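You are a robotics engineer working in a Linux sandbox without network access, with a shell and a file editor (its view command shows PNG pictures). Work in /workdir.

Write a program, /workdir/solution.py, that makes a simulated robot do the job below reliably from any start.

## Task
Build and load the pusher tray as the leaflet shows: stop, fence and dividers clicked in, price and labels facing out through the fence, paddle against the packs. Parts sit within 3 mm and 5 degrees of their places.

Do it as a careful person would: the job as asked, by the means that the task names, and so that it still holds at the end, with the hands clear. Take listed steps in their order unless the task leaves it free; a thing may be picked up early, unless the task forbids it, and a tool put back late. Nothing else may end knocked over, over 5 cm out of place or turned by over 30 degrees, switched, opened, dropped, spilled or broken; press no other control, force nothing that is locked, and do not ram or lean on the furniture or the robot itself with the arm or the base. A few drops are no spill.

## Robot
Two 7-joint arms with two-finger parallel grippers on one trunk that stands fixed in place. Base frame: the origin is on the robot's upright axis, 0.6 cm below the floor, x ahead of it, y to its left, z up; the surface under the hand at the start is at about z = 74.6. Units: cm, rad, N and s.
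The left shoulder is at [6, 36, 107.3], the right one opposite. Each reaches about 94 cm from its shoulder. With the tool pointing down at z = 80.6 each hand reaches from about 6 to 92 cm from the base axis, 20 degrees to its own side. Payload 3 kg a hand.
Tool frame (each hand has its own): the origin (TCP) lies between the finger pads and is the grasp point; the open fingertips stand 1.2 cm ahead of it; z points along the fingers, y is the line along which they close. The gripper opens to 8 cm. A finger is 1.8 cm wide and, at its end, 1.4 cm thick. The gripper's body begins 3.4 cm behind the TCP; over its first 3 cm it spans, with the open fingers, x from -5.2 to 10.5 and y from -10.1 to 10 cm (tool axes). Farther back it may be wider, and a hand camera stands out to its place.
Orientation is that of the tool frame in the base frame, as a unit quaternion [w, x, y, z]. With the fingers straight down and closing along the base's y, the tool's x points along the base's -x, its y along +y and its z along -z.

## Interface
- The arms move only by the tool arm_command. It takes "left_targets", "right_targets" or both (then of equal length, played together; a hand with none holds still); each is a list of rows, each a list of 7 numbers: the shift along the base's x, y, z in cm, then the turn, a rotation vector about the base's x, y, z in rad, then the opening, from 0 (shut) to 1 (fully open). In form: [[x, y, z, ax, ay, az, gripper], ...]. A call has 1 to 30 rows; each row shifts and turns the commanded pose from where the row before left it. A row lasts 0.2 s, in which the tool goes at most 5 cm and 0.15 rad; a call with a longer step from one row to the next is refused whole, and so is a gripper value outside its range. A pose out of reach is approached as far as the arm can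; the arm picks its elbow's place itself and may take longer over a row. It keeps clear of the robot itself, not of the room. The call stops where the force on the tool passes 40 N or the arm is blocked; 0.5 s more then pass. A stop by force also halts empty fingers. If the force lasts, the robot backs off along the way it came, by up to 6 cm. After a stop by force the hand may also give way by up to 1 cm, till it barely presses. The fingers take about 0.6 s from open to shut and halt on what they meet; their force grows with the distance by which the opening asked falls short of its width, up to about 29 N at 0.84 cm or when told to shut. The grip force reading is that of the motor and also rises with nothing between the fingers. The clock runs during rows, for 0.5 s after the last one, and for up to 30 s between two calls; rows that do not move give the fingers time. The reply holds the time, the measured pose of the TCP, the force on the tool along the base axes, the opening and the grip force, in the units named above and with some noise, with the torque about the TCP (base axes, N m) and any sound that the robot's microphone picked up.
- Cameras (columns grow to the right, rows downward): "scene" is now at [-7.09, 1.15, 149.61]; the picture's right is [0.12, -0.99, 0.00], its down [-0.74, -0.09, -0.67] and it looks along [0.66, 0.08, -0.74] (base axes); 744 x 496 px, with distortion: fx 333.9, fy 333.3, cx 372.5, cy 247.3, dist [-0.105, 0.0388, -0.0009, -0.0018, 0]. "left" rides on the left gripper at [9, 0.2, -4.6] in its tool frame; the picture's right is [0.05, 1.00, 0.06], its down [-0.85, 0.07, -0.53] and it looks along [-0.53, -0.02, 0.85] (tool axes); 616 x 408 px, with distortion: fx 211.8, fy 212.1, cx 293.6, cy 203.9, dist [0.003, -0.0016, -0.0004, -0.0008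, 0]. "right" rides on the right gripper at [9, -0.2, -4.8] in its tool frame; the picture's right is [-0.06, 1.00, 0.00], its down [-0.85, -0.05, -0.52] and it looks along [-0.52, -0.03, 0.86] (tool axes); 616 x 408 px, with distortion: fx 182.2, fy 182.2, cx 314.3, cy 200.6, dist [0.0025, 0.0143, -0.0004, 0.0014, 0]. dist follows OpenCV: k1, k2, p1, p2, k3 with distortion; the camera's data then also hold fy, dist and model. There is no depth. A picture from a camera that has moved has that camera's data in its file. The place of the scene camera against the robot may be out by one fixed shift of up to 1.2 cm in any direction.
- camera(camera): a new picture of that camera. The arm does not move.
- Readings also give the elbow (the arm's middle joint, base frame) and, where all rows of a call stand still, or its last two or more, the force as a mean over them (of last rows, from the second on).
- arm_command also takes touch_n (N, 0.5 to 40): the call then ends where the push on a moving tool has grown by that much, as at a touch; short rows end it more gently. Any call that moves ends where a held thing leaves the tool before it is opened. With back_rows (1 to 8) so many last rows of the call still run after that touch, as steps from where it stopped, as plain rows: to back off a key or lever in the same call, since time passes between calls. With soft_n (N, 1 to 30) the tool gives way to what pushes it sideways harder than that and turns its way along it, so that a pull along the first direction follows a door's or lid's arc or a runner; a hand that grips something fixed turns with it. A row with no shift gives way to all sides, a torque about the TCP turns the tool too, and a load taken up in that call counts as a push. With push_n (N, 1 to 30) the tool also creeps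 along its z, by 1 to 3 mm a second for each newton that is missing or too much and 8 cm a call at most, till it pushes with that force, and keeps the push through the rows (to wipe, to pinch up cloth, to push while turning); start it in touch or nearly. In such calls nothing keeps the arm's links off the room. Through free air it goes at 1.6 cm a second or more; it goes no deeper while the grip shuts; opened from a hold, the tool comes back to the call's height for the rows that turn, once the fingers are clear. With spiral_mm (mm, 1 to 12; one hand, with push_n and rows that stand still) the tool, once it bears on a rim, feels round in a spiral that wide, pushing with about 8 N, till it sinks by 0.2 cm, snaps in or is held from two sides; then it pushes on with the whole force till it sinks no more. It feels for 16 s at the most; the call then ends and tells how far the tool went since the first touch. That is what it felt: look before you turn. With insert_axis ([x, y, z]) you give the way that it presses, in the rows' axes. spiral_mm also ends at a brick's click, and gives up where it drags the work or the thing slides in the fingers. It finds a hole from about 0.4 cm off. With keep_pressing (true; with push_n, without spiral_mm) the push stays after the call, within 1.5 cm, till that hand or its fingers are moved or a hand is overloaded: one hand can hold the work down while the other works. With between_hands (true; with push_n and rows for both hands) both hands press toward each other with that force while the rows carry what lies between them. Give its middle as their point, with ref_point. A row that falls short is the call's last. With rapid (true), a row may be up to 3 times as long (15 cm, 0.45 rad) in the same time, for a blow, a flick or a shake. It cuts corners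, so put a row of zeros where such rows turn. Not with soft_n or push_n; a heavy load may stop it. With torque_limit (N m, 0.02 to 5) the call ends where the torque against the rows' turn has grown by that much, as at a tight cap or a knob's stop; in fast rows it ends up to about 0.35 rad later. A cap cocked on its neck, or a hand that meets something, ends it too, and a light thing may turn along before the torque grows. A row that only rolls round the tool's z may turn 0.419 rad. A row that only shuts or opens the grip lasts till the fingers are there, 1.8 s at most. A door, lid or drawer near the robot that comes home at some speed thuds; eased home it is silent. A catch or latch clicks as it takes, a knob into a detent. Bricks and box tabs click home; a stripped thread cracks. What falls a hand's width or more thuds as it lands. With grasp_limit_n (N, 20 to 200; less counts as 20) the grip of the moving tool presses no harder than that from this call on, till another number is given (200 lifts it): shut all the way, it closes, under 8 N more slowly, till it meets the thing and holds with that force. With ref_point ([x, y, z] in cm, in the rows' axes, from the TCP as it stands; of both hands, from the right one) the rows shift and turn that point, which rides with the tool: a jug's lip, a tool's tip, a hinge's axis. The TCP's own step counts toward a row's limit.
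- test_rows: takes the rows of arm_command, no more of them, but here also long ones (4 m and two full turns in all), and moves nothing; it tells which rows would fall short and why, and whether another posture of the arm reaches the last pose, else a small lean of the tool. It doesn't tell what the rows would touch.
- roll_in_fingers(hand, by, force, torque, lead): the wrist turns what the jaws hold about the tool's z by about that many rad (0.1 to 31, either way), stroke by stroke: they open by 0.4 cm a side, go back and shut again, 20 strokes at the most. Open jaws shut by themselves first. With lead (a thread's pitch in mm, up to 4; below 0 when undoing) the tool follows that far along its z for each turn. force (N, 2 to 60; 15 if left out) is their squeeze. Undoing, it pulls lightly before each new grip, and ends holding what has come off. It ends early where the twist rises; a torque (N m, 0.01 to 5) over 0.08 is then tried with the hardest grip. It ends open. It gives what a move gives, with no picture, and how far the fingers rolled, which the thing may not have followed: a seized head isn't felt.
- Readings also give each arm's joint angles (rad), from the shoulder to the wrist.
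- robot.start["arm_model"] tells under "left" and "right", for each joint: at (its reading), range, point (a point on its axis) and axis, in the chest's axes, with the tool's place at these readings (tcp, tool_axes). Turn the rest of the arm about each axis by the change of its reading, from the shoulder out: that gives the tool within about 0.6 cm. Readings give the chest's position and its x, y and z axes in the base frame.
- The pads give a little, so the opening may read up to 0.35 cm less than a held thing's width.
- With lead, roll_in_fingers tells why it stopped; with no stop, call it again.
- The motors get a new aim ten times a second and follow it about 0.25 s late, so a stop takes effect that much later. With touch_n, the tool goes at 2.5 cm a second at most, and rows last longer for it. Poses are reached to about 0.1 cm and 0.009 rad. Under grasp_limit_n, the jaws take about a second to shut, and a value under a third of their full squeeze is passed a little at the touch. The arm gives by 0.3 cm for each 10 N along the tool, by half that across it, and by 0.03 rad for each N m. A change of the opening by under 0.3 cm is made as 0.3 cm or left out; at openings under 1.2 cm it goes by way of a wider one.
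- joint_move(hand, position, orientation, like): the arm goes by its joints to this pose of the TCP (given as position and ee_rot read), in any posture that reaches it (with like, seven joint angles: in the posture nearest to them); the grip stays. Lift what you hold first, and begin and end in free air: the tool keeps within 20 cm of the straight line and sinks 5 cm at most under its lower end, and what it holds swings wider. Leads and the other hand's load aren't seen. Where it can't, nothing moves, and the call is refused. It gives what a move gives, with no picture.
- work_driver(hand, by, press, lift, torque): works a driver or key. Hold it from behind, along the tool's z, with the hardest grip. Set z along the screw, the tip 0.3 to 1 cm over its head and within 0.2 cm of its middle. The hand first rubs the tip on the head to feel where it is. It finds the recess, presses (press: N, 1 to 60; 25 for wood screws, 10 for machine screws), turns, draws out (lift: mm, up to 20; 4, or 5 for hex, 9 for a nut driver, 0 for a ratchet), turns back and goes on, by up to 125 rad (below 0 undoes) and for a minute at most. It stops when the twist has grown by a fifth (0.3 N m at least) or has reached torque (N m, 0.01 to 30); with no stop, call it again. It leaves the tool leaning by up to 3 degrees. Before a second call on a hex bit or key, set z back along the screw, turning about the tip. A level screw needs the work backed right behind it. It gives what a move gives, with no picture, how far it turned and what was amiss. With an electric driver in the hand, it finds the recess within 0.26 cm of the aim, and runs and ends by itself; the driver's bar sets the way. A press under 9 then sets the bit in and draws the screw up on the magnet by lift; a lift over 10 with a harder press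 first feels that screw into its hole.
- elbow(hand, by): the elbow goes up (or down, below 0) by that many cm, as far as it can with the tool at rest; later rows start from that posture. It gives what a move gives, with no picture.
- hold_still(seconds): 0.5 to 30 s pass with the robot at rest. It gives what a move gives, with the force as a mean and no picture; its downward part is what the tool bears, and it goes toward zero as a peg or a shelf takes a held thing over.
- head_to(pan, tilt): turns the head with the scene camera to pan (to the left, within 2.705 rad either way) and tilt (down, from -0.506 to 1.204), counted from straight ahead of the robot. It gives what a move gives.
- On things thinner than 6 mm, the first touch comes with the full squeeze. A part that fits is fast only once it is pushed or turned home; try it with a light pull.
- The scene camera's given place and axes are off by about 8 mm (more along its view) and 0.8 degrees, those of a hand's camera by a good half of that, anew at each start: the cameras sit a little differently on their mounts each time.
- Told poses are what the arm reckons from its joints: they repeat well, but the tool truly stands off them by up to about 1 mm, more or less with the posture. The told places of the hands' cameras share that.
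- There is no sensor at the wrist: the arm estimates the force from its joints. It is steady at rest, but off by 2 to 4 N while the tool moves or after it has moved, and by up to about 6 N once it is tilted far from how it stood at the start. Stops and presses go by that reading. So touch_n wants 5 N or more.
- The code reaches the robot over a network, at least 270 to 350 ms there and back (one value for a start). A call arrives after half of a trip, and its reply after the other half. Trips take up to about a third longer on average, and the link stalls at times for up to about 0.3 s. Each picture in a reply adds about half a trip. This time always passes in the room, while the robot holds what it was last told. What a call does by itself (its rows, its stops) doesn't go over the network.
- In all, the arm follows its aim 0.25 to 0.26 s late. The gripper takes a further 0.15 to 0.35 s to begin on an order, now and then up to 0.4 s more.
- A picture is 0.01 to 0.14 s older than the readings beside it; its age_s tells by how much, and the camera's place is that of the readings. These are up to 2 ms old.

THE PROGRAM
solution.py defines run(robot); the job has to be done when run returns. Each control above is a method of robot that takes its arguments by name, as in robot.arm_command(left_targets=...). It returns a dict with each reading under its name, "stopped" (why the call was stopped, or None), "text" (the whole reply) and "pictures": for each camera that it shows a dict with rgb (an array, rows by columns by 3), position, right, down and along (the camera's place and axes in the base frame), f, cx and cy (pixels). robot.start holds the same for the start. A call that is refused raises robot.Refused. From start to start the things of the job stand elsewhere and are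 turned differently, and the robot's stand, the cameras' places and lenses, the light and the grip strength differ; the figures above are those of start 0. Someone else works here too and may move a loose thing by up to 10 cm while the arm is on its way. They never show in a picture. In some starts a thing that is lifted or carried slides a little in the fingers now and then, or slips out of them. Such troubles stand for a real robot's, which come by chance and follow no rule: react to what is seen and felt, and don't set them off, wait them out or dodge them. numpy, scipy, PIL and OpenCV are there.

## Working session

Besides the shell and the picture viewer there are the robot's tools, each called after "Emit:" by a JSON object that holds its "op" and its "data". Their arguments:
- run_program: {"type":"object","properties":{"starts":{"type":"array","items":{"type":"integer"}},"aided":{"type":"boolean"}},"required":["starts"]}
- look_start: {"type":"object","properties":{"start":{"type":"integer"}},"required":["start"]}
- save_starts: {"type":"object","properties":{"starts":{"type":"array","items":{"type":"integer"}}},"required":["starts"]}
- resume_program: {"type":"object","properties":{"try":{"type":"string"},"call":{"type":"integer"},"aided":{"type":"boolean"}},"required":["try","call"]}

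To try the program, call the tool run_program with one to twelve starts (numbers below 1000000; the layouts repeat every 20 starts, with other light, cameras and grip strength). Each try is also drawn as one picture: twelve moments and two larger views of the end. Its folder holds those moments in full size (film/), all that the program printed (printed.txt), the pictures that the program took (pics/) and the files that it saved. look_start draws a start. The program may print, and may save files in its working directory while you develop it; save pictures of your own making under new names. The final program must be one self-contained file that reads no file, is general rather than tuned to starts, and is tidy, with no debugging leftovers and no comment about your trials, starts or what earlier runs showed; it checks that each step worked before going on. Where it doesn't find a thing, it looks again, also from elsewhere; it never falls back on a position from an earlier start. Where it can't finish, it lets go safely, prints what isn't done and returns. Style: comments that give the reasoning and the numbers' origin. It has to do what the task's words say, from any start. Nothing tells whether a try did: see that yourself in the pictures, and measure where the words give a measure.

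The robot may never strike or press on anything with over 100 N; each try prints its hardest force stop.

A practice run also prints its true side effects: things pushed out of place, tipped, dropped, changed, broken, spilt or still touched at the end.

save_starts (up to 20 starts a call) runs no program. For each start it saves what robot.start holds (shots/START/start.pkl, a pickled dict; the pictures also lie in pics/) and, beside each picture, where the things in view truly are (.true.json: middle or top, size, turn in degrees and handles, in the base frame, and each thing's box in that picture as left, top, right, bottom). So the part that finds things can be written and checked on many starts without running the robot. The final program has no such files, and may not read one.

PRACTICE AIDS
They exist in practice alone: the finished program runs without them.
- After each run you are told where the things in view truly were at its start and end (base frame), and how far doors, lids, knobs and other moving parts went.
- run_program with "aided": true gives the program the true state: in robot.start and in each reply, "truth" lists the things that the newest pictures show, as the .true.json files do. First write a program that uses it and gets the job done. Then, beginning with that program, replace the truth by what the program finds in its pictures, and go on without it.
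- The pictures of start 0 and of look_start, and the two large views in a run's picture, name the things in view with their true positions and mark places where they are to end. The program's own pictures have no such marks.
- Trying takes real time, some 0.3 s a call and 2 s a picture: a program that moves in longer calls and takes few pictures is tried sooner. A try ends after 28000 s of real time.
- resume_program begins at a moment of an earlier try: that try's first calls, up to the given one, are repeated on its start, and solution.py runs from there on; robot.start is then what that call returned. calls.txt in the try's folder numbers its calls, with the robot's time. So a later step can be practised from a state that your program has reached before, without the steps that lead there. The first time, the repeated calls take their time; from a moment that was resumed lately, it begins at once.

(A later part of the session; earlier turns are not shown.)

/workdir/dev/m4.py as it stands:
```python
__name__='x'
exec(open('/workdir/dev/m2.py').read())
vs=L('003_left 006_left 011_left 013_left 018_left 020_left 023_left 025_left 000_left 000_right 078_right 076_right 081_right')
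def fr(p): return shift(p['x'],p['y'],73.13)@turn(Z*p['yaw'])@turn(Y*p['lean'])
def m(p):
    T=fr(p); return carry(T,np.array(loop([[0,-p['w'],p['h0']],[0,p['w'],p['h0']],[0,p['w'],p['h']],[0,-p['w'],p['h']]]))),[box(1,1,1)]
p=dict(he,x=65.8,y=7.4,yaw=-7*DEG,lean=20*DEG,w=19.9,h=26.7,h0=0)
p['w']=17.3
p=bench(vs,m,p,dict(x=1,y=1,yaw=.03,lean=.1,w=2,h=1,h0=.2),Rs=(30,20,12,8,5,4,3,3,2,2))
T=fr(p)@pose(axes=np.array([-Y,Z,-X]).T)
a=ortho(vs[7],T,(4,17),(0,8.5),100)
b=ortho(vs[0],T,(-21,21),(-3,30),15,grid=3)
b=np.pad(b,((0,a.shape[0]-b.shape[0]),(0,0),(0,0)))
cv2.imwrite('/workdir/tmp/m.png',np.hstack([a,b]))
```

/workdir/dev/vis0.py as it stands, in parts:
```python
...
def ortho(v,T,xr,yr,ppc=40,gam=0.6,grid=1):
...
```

```bash
cd /workdir && cat >> dev/m4.py <<'EOF'
from scipy.signal import find_peaks
for vi in (7,6):
  for nm,yr in (('mid',(4.5,5.0)),('side',(5.65,6.1)),('side2',(3.7,3.9)),('shoe',(5.3,5.5))):
    a=ortho(vs[vi],T,(6.5,19.01),yr,100,gam=1,grid=100)[14:,:].astype(float).mean(0)
    g=np.linalg.norm(cv2.GaussianBlur(np.gradient(a,axis=0),(1,0),sigmaX=0,sigmaY=2),axis=1); g[:40]=0
    pk,_=find_peaks(g,height=.5)
    x0=pk[np.argmax(g[pk]*(pk<80))]; x1=pk[np.argmax(g[pk]*(pk>1170)*(pk<1220))]
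    print(nm,x0,x1,[(round(-15+30*(i-x0)/(x1-x0),2).item(),round(g[i],1).item()) for i in pk])
EOF
python3 dev/m4.py
```

```text
n 2908 med 0.175 x=65.467(0.012) y=7.563(0.006) yaw=-0.130(0.000) lean=0.519(0.001) w=19.104(0.006) h=28.954(0.015) h0=0.430(0.013)
mid 43 1204 [(-15.0, 14.5), (-14.64, 6.1), (-14.28, 4.6), (-13.91, 3.7), (-13.66, 3.7), (-13.11, 10.6), (-12.86, 0.6), (-12.78, 0.5), (-10.97, 1.0), (-10.66, 10.0), (-10.19, 2.9), (-9.99, 3.3), (-9.37, 3.1), (-8.88, 3.1), (-8.64, 1.8), (-8.39, 11.8), (-8.02, 0.6), (-6.16, 0.6), (-5.93, 10.2), (-5.49, 1.9), (-5.26, 2.7), (-4.72, 1.9), (-4.17, 2.4), (-3.91, 1.2), (-3.63, 9.5), (-3.29, 0.5), (-1.2, 7.2), (-0.79, 1.5), (-0.5, 2.1), (-0.04, 1.9), (0.56, 1.7), (1.12, 1.9), (1.49, 1.0), (1.72, 1.0), (2.52, 1.4), (2.73, 0.7), (2.93, 1.0), (3.19, 4.1), (3.71, 1.4), (5.67, 6.7), (5.93, 0.7), (6.21, 3.8), (8.49, 4.6), (10.76, 6.3), (11.05, 3.8), (11.25, 3.4), (12.16, 1.0), (12.42, 4.9), (12.67, 2.8), (12.93, 3.4), (14.61, 1.0), (15.0, 13.1), (16.03, 0.8)]
side 43 1204 [(-15.0, 14.3), (-14.61, 7.2), (-14.25, 6.4), (-13.86, 5.5), (-13.66, 5.7), (-13.14, 8.2), (-12.8, 0.8), (-10.87, 0.9), (-10.61, 11.1), (-10.27, 1.5), (-9.39, 2.0), (-8.93, 2.6), (-8.72, 1.0), (-8.41, 9.3), (-8.05, 0.6), (-6.21, 0.7), (-5.88, 7.7), (-5.49, 1.2), (-4.74, 2.0), (-4.28, 2.3), (-3.97, 1.4), (-3.73, 8.7), (-1.18, 7.8), (-0.87, 1.4), (-0.01, 1.7), (0.48, 2.1), (1.05, 4.5), (1.36, 4.7), (5.85, 0.9), (6.14, 1.4), (10.45, 0.6), (10.81, 6.7), (11.18, 2.7), (12.55, 2.9), (12.93, 3.6), (14.61, 0.8), (15.0, 12.9), (15.44, 0.6), (16.01, 0.7)]
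side2 43 1204 [(-15.0, 14.5), (-14.61, 7.7), (-14.25, 6.5), (-13.84, 4.8), (-13.63, 4.9), (-13.17, 9.7), (-12.8, 0.9), (-12.34, 0.5), (-10.89, 0.6), (-10.66, 9.9), (-10.3, 1.7), (-9.39, 3.1), (-8.95, 2.6), (-8.7, 0.9), (-8.41, 7.7), (-8.1, 0.6), (-7.66, 0.9), (-7.35, 0.8), (-5.88, 7.8), (-5.49, 0.7), (-4.64, 2.8), (-4.22, 2.5), (-3.68, 7.7), (-3.35, 0.7), (-1.18, 7.6), (-0.84, 1.4), (0.06, 2.4), (0.48, 2.7), (1.05, 2.8), (1.46, 2.9), (5.67, 0.6), (6.19, 1.1), (7.27, 0.8), (7.53, 0.8), (10.09, 0.7), (10.3, 0.5), (10.79, 8.9), (11.12, 3.5), (11.49, 0.6), (11.72, 0.6), (11.93, 0.6), (12.55, 3.0), (12.96, 4.2), (13.32, 0.5), (14.56, 0.6), (15.0, 12.8), (15.44, 0.6), (16.03, 0.9)]
shoe 43 1204 [(-15.0, 14.3), (-14.61, 5.8), (-14.25, 3.7), (-13.86, 1.6), (-13.6, 2.9), (-13.14, 10.9), (-12.78, 0.6), (-10.92, 0.6), (-10.61, 7.2), (-10.25, 3.1), (-10.01, 2.7), (-9.6, 0.6), (-9.42, 3.0), (-9.13, 0.9), (-8.93, 3.0), (-8.67, 1.0), (-8.44, 9.8), (-8.05, 0.8), (-7.76, 0.6), (-5.88, 9.7), (-5.59, 2.3), (-5.23, 2.7), (-4.74, 2.5), (-4.46, 1.0), (-4.17, 1.9), (-3.71, 7.2), (-1.59, 0.6), (-1.18, 7.6), (-0.79, 1.4), (-0.53, 1.9), (0.06, 1.6), (0.56, 1.6), (1.1, 3.9), (1.36, 3.5), (1.69, 1.1), (2.57, 0.8), (4.64, 0.6), (6.11, 2.5), (8.02, 0.7), (10.12, 0.6), (10.4, 0.8), (10.76, 7.9), (11.07, 4.2), (11.33, 2.2), (11.72, 0.5), (12.16, 1.0), (12.44, 4.2), (12.67, 2.7), (12.91, 3.4), (13.81, 0.6), (14.25, 0.6), (14.59, 0.7), (15.0, 12.8), (15.44, 0.8), (15.72, 0.7)]
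mid 49 1212 [(-15.0, 15.4), (-14.61, 6.6), (-14.28, 4.7), (-13.92, 5.2), (-13.66, 4.4), (-13.12, 9.4), (-10.95, 0.6), (-10.61, 10.5), (-10.23, 3.2), (-9.97, 3.4), (-9.4, 3.1), (-8.89, 3.4), (-8.65, 2.0), (-8.37, 13.5), (-8.06, 1.0), (-5.87, 10.2), (-5.51, 2.3), (-5.22, 3.6), (-4.68, 2.6), (-4.19, 2.3), (-3.96, 0.9), (-3.65, 10.6), (-3.26, 0.9), (-1.12, 9.4), (-0.45, 3.0), (0.12, 2.2), (0.55, 2.6), (0.92, 1.9), (1.15, 2.3), (1.48, 0.8), (1.79, 0.8), (2.52, 1.1), (2.88, 1.5), (3.21, 5.3), (5.58, 7.2), (6.13, 3.4), (6.64, 0.5), (8.42, 3.9), (10.33, 0.6), (10.74, 6.1), (11.21, 2.7), (12.03, 1.0), (12.37, 6.3), (12.63, 2.2), (12.96, 3.2), (14.48, 0.9), (15.0, 14.5), (15.44, 0.6)]
side 49 1211 [(-15.0, 15.2), (-14.61, 5.9), (-14.25, 4.1), (-13.94, 2.9), (-13.66, 2.9), (-13.14, 10.2), (-10.95, 0.8), (-10.61, 11.2), (-10.25, 1.6), (-9.86, 0.5), (-9.42, 2.5), (-8.98, 3.7), (-8.7, 1.6), (-8.44, 11.9), (-8.08, 0.6), (-5.86, 10.5), (-5.52, 1.4), (-4.72, 2.1), (-4.26, 2.7), (-3.72, 10.8), (-3.3, 0.6), (-1.14, 8.8), (-0.77, 1.6), (-0.03, 2.3), (0.46, 3.0), (1.08, 5.1), (1.42, 4.5), (5.91, 1.3), (6.22, 2.5), (10.82, 7.5), (11.2, 2.2), (12.81, 3.9), (14.51, 0.8), (15.0, 14.1)]
side2 49 1211 [(-15.0, 14.8), (-14.59, 5.8), (-14.25, 4.1), (-13.94, 5.5), (-13.66, 4.6), (-13.09, 9.2), (-11.0, 0.7), (-10.59, 11.0), (-10.22, 1.5), (-9.37, 3.5), (-8.93, 4.2), (-8.42, 12.9), (-8.0, 0.7), (-7.56, 0.5), (-6.25, 1.0), (-5.89, 11.9), (-5.52, 2.6), (-4.62, 3.3), (-4.18, 2.4), (-3.69, 7.7), (-1.11, 10.8), (-0.75, 2.4), (0.08, 3.2), (0.52, 3.0), (1.11, 3.4), (1.5, 3.2), (6.07, 1.0), (10.46, 0.5), (10.82, 8.5), (11.23, 2.6), (12.65, 3.3), (12.86, 3.7), (15.0, 14.5), (15.52, 0.6)]
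shoe 48 1211 [(-15.0, 14.7), (-14.59, 5.4), (-14.23, 3.4), (-13.92, 2.1), (-13.61, 2.7), (-13.09, 10.6), (-11.1, 0.6), (-10.92, 0.7), (-10.59, 8.6), (-10.25, 3.4), (-9.97, 2.7), (-9.38, 3.4), (-9.12, 1.4), (-8.89, 3.9), (-8.63, 0.7), (-8.4, 12.8), (-8.06, 1.0), (-5.82, 10.8), (-5.48, 2.2), (-5.17, 3.1), (-4.68, 2.5), (-4.14, 2.5), (-3.7, 9.6), (-3.26, 0.5), (-1.64, 0.7), (-1.12, 9.4), (-0.45, 3.0), (-0.04, 2.2), (0.14, 2.2), (0.55, 2.7), (0.89, 1.9), (1.1, 4.8), (1.41, 2.6), (1.74, 1.3), (2.54, 0.8), (3.01, 0.5), (5.02, 0.5), (6.0, 2.9), (7.11, 0.6), (10.77, 7.2), (11.16, 2.7), (12.39, 3.1), (12.63, 1.5), (12.96, 2.8), (14.46, 0.6), (15.0, 16.2), (15.34, 1.1), (15.49, 0.9)]
```

```bash
cd /workdir && ls -la . src dev runs tmp && cat src/a_geom.py
```

```text
.:
total 72
drwxr-xr-x  9 agent agent  4096 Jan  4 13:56 .
drwxr-xr-x 22 root  root   4096 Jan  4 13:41 ..
-rw-r--r--  1 agent agent 23817 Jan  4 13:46 all_truth.txt
drwxr-xr-x  2 agent agent  4096 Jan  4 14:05 dev
drwxr-xr-x  2 agent agent  4096 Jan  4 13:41 pics
drwxr-xr-x  6 agent agent  4096 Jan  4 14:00 runs
drwxr-xr-x 28 agent agent  4096 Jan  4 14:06 shots
-rw-r--r--  1 agent agent  6349 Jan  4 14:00 solution.py
drwxr-xr-x  2 agent agent  4096 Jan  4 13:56 src
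drwxr-xr-x  3 agent agent  4096 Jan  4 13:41 start0
drwxr-xr-x  2 agent agent  4096 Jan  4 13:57 tmp

dev:
total 56
drwxr-xr-x 2 agent agent 4096 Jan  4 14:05 .
drwxr-xr-x 9 agent agent 4096 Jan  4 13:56 ..
-rw-r--r-- 1 agent agent 2755 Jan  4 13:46 base.py
-rw-r--r-- 1 agent agent  645 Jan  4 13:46 e1.py
-rw-r--r-- 1 agent agent 1832 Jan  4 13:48 e2.py
-rw-r--r-- 1 agent agent 1925 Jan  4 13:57 e3.py
-rw-r--r-- 1 agent agent 3594 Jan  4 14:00 e4.py
-rw-r--r-- 1 agent agent 1557 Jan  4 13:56 m1.py
-rw-r--r-- 1 agent agent 3531 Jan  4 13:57 m2.py
-rw-r--r-- 1 agent agent 2383 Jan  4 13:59 m3.py
-rw-r--r-- 1 agent agent 1343 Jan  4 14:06 m4.py
-rw-r--r-- 1 agent agent 1100 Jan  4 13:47 mont.py
-rw-r--r-- 1 agent agent 5729 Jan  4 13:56 vis0.py

runs:
total 24
drwxr-xr-x 6 agent agent 4096 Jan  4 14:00 .
drwxr-xr-x 9 agent agent 4096 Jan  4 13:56 ..
drwxr-xr-x 4 agent agent 4096 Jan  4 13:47 002_start0
drwxr-xr-x 4 agent agent 4096 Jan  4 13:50 003_start1
drwxr-xr-x 4 agent agent 4096 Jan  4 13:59 004_start1
drwxr-xr-x 4 agent agent 4096 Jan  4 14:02 005_start1

src:
total 16
drwxr-xr-x 2 agent agent 4096 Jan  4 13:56 .
drwxr-xr-x 9 agent agent 4096 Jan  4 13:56 ..
-rw-r--r-- 1 agent agent 4747 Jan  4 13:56 a_geom.py

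tmp:
total 3408
drwxr-xr-x 2 agent agent    4096 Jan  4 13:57 .
drwxr-xr-x 9 agent agent    4096 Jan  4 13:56 ..
-rw-r--r-- 1 agent agent 1154496 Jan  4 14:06 m.png
-rw-r--r-- 1 agent agent 1637371 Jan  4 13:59 m2.png
-rw-r--r-- 1 agent agent  678824 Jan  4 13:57 m3.png
-rw-r--r-- 1 agent agent    4273 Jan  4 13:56 p1.pkl
import itertools

import cv2
import numpy as np
from scipy.spatial import ConvexHull
from scipy.spatial.transform import Rotation

# ---------------------------------------------------------------------------------------------
# Geometry. Lengths are in cm, angles in rad; a pose is a 4 x 4 matrix.
# ---------------------------------------------------------------------------------------------

X, Y, Z = np.eye(3)
DEG = np.pi / 180


def unit(v):
    v = np.asarray(v, float)
    return v / np.maximum(np.linalg.norm(v, axis=-1, keepdims=True), 1e-12)


def pose(at=(0, 0, 0), axes=np.eye(3)):
    T = np.eye(4)
    T[:3, :3], T[:3, 3] = axes, at
    return T


def shift(x=0.0, y=0.0, z=0.0):
    return pose((x, y, z))


def turn(vector):
    return pose(axes=cv2.Rodrigues(np.array(vector, float))[0])


def inverse(T):
    return pose(-T[:3, :3].T @ T[:3, 3], T[:3, :3].T)


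def carry(T, points):
    return np.asarray(points, float) @ T[:3, :3].T + T[:3, 3]


def step_between(A, B):
    """Shift and rotation vector, along the base's axes, that take pose A to pose B."""
    return np.r_[B[:3, 3] - A[:3, 3], Rotation.from_matrix(B[:3, :3] @ A[:3, :3].T).as_rotvec()]


def stepped(T, step):
    return pose(T[:3, 3] + step[:3], turn(step[3:6])[:3, :3] @ T[:3, :3])


def apart(A, B):
    """Distance and angle between two poses."""
    step = step_between(A, B)
    return np.linalg.norm(step[:3]), np.linalg.norm(step[3:])


def box(x, y, z):
    """Corners of a box; each argument is a (low, high) pair or a half width."""
    return np.array(list(itertools.product(*[(-a, a) if np.isscalar(a) else a for a in (x, y, z)])), float)


class Solid:
    """The convex hull of some points."""

    def __init__(self, corners):
        self.corners = np.asarray(corners, float)
        planes = np.unique(ConvexHull(self.corners).equations.round(6) + 0.0, axis=0)
        self.normals, self.offsets = planes[:, :3], planes[:, 3]

    def gap(self, points):
        """Distance of points from the solid: below zero inside, somewhat short beside an edge."""
        return (points @ self.normals.T + self.offsets).max(axis=-1)

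    def edges(self):
        """Both ends of each sharp edge, and the normals of its two faces."""
        on = abs(self.corners @ self.normals.T + self.offsets) < 1e-3
        for i, j in itertools.combinations(range(len(self.normals)), 2):
            ends = self.corners[on[:, i] & on[:, j]]
            if len(ends) >= 2:
                order = np.argsort(ends @ np.cross(self.normals[i], self.normals[j]))
                yield ends[order[0]], ends[order[-1]], self.normals[i], self.normals[j]

    def hides(self, eye, points, grown):
        """Whether the line from the eye to each point passes through the solid, grown by so much."""
        a = self.normals @ eye + self.offsets - grown
        b = points @ self.normals.T + self.offsets - grown
        cut = a / np.where(abs(a - b) < 1e-9, 1e-9, a - b)
        enter = np.where(a > 0, cut, 0).max(axis=1)
        leave = np.where(b > 0, cut, 1).min(axis=1)
        return (enter < leave) & ~((a > 0) & (b > 0)).any(axis=1)


class Shape:
    """A union of solids, with points strung along those of its edges that can show in a picture."""

    def __init__(self, hulls, spacing=0.3):
        self.solids = [Solid(h) for h in hulls]
        self.corners = np.vstack([s.corners for s in self.solids])
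        self.low, self.high = self.corners.min(axis=0), self.corners.max(axis=0)
        self.middle = (self.low + self.high) / 2
        self.radius = np.linalg.norm(self.corners - self.middle, axis=1).max()
        rows = []
        ring = (np.arange(24) + 0.37) * np.pi / 12
        for number, (a, b, n1, n2) in enumerate(e for s in self.solids for e in s.edges()):
            count = int(np.linalg.norm(b - a) / spacing)
            along = unit(b - a)
            around = 0.02 * (np.outer(np.cos(ring), n1) + np.outer(np.sin(ring), np.cross(along, n1)))
            for point in a + np.outer((np.arange(count) + 0.5) / max(count, 1), b - a):
                # Where two solids meet flush, half or all of a small ring round the edge is
                # inside the union, and there is no edge to be seen.
                if (self.gap(point + around) < 0).sum() not in (12, 24):
                    rows.append(np.r_[point, along, n1, n2, number])
        rows = np.array(rows)
        self.points, self.along = rows[:, 0:3], rows[:, 3:6]
        self.faces, self.edge = rows[:, 6:12].reshape(-1, 2, 3), rows[:, 12].astype(int)

    def gap(self, points):
        return np.min([s.gap(points) for s in self.solids], axis=0)

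    def hides(self, eye, points, grown):
        return np.any([s.hides(eye, points, grown) for s in self.solids], axis=0)
```

```bash
cd /workdir && cat dev/base.py && cat dev/vis0.py && cat dev/mont.py
```

```text
import numpy as np, cv2, pickle, json, time, os
from scipy.spatial.transform import Rotation as Rot
def unit(v):
    v=np.asarray(v,float); return v/np.linalg.norm(v)
def Rz(a): return Rot.from_rotvec([0,0,a]).as_matrix()
def Rv(v): return Rot.from_rotvec(v).as_matrix()
def q2R(q): return Rot.from_quat([q[1],q[2],q[3],q[0]]).as_matrix()
DOWN=np.diag([-1.,1,-1])
rad=np.radians
class Bot:
    def __init__(s,robot):
        s.r=robot; s.last=robot.start; s.grip={}
        s.mount={}
        s.truth={}
        s.note(robot.start)
        for h in('left','right'):
            s.grip[h]=1.0 if robot.start[h+'_grip_force']<3 and robot.start[h+'_width']>7.5 else (0.0 if robot.start[h+'_grip_force']>3 else robot.start[h+'_width']/8)
            r=robot.start if h in robot.start['pictures'] else robot.camera(camera=h)
            s.note(r)
            pic=r['pictures'][h]
            p,R=s.pose(h)
            s.mount[h]=(R.T@(pic['position']-p),R.T@np.array([pic['right'],pic['down'],pic['along']]).T)
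    def note(s,r):
        if 'left_position' in r: s.last=r
        if r.get('truth'): s.tr=r['truth']
    def pose(s,h): return np.array(s.last[h+'_position'],float),q2R(s.last[h+'_ee_rot'])
    def rows(s,h,p,R,g=None,step=4.5,astep=0.14,frm=None):
        p0,R0=frm or s.pose(h)
        if g is not None: s.grip[h]=g
        d=np.asarray(p,float)-p0; w=Rot.from_matrix(R@R0.T).as_rotvec()
        n=int(max(1,np.ceil(np.linalg.norm(d)/step),np.ceil(np.linalg.norm(w)/astep)))
        return [[*map(float,d/n),*map(float,w/n),s.grip[h]] for _ in range(n)]
    def go(s,h,p=None,R=None,g=None,step=4.5,astep=0.14,quiet=False,**kw):
        p0,R0=s.pose(h)
        p=p0 if p is None else np.asarray(p,float); R=R0 if R is None else R
        rows=s.rows(h,p,R,g,step,astep)
        for i in range(0,len(rows),30):
            r=s.r.arm_command(**{h+'_targets':rows[i:i+30]},**kw); s.note(r)
            if r['stopped']: break
        p1,R1=s.pose(h)
        if not quiet: print('go',h,'t',r['time'],'at',p1.round(2),'err',(p1-p).round(2),round(float(np.degrees(Rot.from_matrix(R1@R.T).magnitude())),1),'F',r[h+'_wrist_force'],'w',r[h+'_width'],r[h+'_grip_force'],'stop',r['stopped'],[l for l in r['text'].split('\n') if 'ound' in l])
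        return r
    def cam(s,h):
        r=s.r.camera(camera=h); s.note(r); return r['pictures'][h]
    def view_pose(s,h,target,az,el,dist):
        # camera looks along azimuth az, el below the horizontal
        a=np.array([np.cos(el)*np.cos(az),np.cos(el)*np.sin(az),-np.sin(el)])
        right=np.array([-np.sin(az),np.cos(az),0]); down=np.cross(a,right)
        C=np.array([right,down,a]).T
        t,M=s.mount[h]
        R=Rot.from_matrix(C@M.T).as_matrix()
        return np.asarray(target)-a*dist-R@t,R
# dev-only measuring bench: parametric models + hand-eye, numeric Jacobians
import json,glob,sys
exec(open('/workdir/src/a_geom.py').read())
class V:
    def __init__(s,f):
        s.f=f; d=json.load(open(f[:-4]+'.json')); s.cam=f[:-4].split('_')[-1]
        s.bgr=cv2.imread(f); s.img=cv2.GaussianBlur(s.bgr.astype(np.float32),(0,0),0.5)
        s.told=pose(d['position'],Rotation.from_matrix(np.array([d['right'],d['down'],d['along']]).T).as_matrix())
        s.k=(d['f'],d['fy'],d['cx'],d['cy']); s.d=d['dist']; s.T=s.told
    def proj(s,P,T=None):
        T=s.T if T is None else T
        q=(np.asarray(P)-T[:3,3])@T[:3,:3]; z=np.maximum(q[...,2],1e-3); x=q[...,0]/z; y=q[...,1]/z
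        k1,k2,p1,p2,k3=s.d; r=np.minimum(x*x+y*y,5); g=1+k1*r+k2*r*r
        return np.stack([s.k[0]*(x*g+2*p1*x*y+p2*(r+2*x*x))+s.k[2],s.k[1]*(y*g+p1*(r+2*y*y)+2*p2*x*y)+s.k[3]],-1)
    def ray(s,u):
        K=np.array([[s.k[0],0,s.k[2]],[0,s.k[1],s.k[3]],[0,0,1]])
        q=cv2.undistortPointsIter(np.array(u,float).reshape(-1,1,2),K,np.array(s.d,float),None,None,(3,50,1e-6)).reshape(-1,2)
        return unit(np.c_[q,np.ones(len(q))]@s.T[:3,:3].T)
def ortho(v,T,xr,yr,ppc=40,gam=0.6,grid=1):
    # picture of plane z=0 of frame T; x right, y up
    xs=np.arange(xr[0],xr[1],1/ppc); ys=np.arange(yr[1],yr[0],-1/ppc)
    G=np.stack([*np.meshgrid(xs,ys),np.zeros((len(ys),len(xs)))],-1)
    u=v.proj(carry(T,G)).astype(np.float32)
    im=cv2.remap(v.bgr,u[...,0],u[...,1],cv2.INTER_CUBIC); im=(255*(im/255.)**gam).astype(np.uint8)
    for x in np.arange(np.ceil(xr[0]),xr[1],grid):
        c=int(round((x-xr[0])*ppc)); cv2.putText(im,'%g'%x,(c-6,12),0,0.35,(255,255,0),1)
        for y in np.arange(np.ceil(yr[0]),yr[1],grid):
            r=int(round((yr[1]-y)*ppc)); cv2.drawMarker(im,(c,r),(255,255,0),0,4,1)
    for y in np.arange(np.ceil(yr[0]),yr[1],grid): cv2.putText(im,'%g'%y,(2,int((yr[1]-y)*ppc)+4),0,0.35,(255,255,0),1)
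    return im
def search(v,P,A,R):
    u=v.proj(P); t=unit(v.proj(P+0.01*A)-u); n=np.c_[-t[:,1],t[:,0]]
    d=np.arange(-R-1,R+1.01,0.5)
    G=(u[:,None,None]+n[:,None,None]*d[None,:,None,None]+t[:,None,None]*np.array([-2,-1,0,1,2])[None,None,:,None]).astype(np.float32).reshape(len(u),-1,2)
    pr=cv2.remap(v.img,G[...,0],G[...,1],cv2.INTER_CUBIC).reshape(len(u),len(d),5,3).mean(2)
    g=np.linalg.norm(pr[:,2:]-pr[:,:-2],axis=2); d=d[1:-1]
    pk=(g[:,1:-1]>=g[:,2:])&(g[:,1:-1]>g[:,:-2])
    sc=np.where(pk,g[:,1:-1]*np.exp(-.5*(d[1:-1]/(R*.6))**2),0); i=sc.argmax(1)+1; k=np.arange(len(u))
    a,b,c=g[k,i-1],g[k,i],g[k,i+1]
    off=d[i]+0.5*0.5*(a-c)/np.minimum(a-2*b+c,-1e-6)
    H,W=v.bgr.shape[:2]
    ok=(sc.max(1)>2.5)&(u[:,0]>R+3)&(u[:,0]<W-R-4)&(u[:,1]>R+3)&(u[:,1]<H-R-4)
    return u+n*off[:,None],n,ok*np.minimum(b/12,1)
def camT(v,p):
    T=v.told@stepped(np.eye(4),np.array([p.get(v.cam+str(i),0) for i in range(6)]))
    T[:3,3]+=[p.get(v.f+str(i),0) for i in range(3)]
    return T
def bench(views,model,p,sig,Rs=(12,8,5,3,2,2,2),verbose=True):
    """model(p)->(segments Nx2x3 world, [hull corner arrays world]); sig: prior sigma of free params"""
    keys=list(sig); p0={k:p.get(k,0) for k in keys}
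    for k in keys:
        p.setdefault(k,0)
        if k[:-1] in('left','right','scene') or '.png' in k: p0[k]=0
    for R in Rs:
        S,H=model(p); sol=[Solid(h) for h in H]
        idx=[];fr=[]
        for i,(a,b) in enumerate(S):
            n=max(1,int(np.linalg.norm(b-a)/0.25)); idx+=[i]*n; fr+=list((np.arange(n)+.7)/(n+.4))
        idx=np.array(idx); fr=np.array(fr)[:,None]
        pts=lambda S:S[idx,0]*(1-fr)+S[idx,1]*fr
        P=pts(S); A=unit(S[idx,1]-S[idx,0]); M=[]
        for v in views:
            v.T=camT(v,p); vis=~np.any([s.hides(v.T[:3,3],P,-0.01) for s in sol],0)&((P-v.T[:3,3])@v.T[:3,2]>2)
            j=np.where(vis)[0]
            if not len(j): continue
            u,n,w=search(v,P[j],A[j],R); k=w>0; M.append((v,j[k],u[k],n[k],w[k])); v.dbg=(P[j],u[k])
        def res(p):
            P=pts(model(p)[0]); return np.concatenate([((v.proj(P[j],camT(v,p))-u)*n).sum(1) for v,j,u,n,w in M])
        w0=np.concatenate([m[4] for m in M])
        r=res(p); J=np.array([(res({**p,k:p[k]+1e-4})-r)/1e-4 for k in keys]).T
        Pi=np.array([1/sig[k]**2 for k in keys]); e=np.array([p[k]-p0[k] for k in keys]); dx=np.zeros(len(keys))
        for it in range(8):
            rr=r+J@dx; w=w0/(1+(rr/(R*.2))**2)**(1 if it<3 else 2)
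            Hs=J.T@(J*w[:,None])+np.diag(Pi); dx=-np.linalg.solve(Hs,J.T@(w*r)+Pi*e)
        for k,d in zip(keys,dx): p[k]+=d
    for v in views: v.T=camT(v,p)
    sd=np.sqrt(np.diag(np.linalg.inv(Hs)))
    if verbose: print('n',len(r),'med',np.median(abs(rr)).round(3),' '.join('%s=%.3f(%.3f)'%(k,p[k],s) for k,s in zip(keys,sd) if '.png' not in k))
    return p
def draw(views,out='/workdir/tmp/m.png',c=3,size=600,gam=.6):
    ims=[]
    for v in views:
        u=v.proj(v.dbg[0]); H,W=v.bgr.shape[:2]; u=u[(u[:,0]>0)&(u[:,0]<W)&(u[:,1]>0)&(u[:,1]<H)]
        if not len(u): continue
        m=(u.min(0)+u.max(0))/2; k=size/((u.max(0)-u.min(0)).max()+24)
        im=cv2.warpAffine(v.bgr,np.array([[-k,0,size/2+k*m[0]],[0,-k,size/2+k*m[1]]]),(size,size),flags=cv2.INTER_CUBIC); im=(255*(im/255.)**gam).astype(np.uint8)
        for q in u: cv2.circle(im,tuple(np.round(size/2-(q-m)*k).astype(int).tolist()),1,(255,255,0),-1)
        ims.append(im)
    while len(ims)%c: ims.append(ims[0]*0)
    cv2.imwrite(out,np.vstack([np.hstack(ims[i:i+c]) for i in range(0,len(ims),c)]))
def loop(P): P=np.array(P,float); return [[P[i],P[(i+1)%len(P)]] for i in range(len(P))]
def rect(x0,x1,y0,y1,z): return loop([[x0,y0,z],[x1,y0,z],[x1,y1,z],[x0,y1,z]])
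def bedges(B):
    return [[B[i],B[i^m]] for i in range(8) for m in(1,2,4) if i<i^m]
import sys,cv2,numpy as np,glob,argparse
ap=argparse.ArgumentParser(); ap.add_argument('f',nargs='+'); ap.add_argument('-c',type=int,default=3); ap.add_argument('-s',type=float,default=1); ap.add_argument('-r',action='store_true'); ap.add_argument('--crop',default=None); ap.add_argument('-o',default='/workdir/tmp/m.png'); ap.add_argument('-g',type=float,default=1)
a=ap.parse_args()
ims=[]
for f in a.f:
    im=cv2.imread(f)
    if a.crop:
        x0,y0,x1,y1=map(int,a.crop.split(',')); im=im[y0:y1,x0:x1]
    if a.r: im=im[::-1,::-1].copy()
    if a.g!=1: im=(255*(im/255.)**a.g).astype(np.uint8)
    im=cv2.resize(im,None,fx=a.s,fy=a.s,interpolation=cv2.INTER_CUBIC if a.s>=1 else cv2.INTER_AREA)
    p=f.split('/'); cv2.putText(im,(p[1] if len(p)>2 else '')+' '+p[-1][:-4],(3,14),0,0.45,(255,255,0),1)
    ims.append(im)
H=max(i.shape[0] for i in ims); W=max(i.shape[1] for i in ims)
ims=[np.pad(i,((0,H-i.shape[0]),(0,W-i.shape[1]),(0,0))) for i in ims]
while len(ims)%a.c: ims.append(np.zeros_like(ims[0]))
cv2.imwrite(a.o,np.vstack([np.hstack(ims[i:i+a.c]) for i in range(0,len(ims),a.c)]))
```

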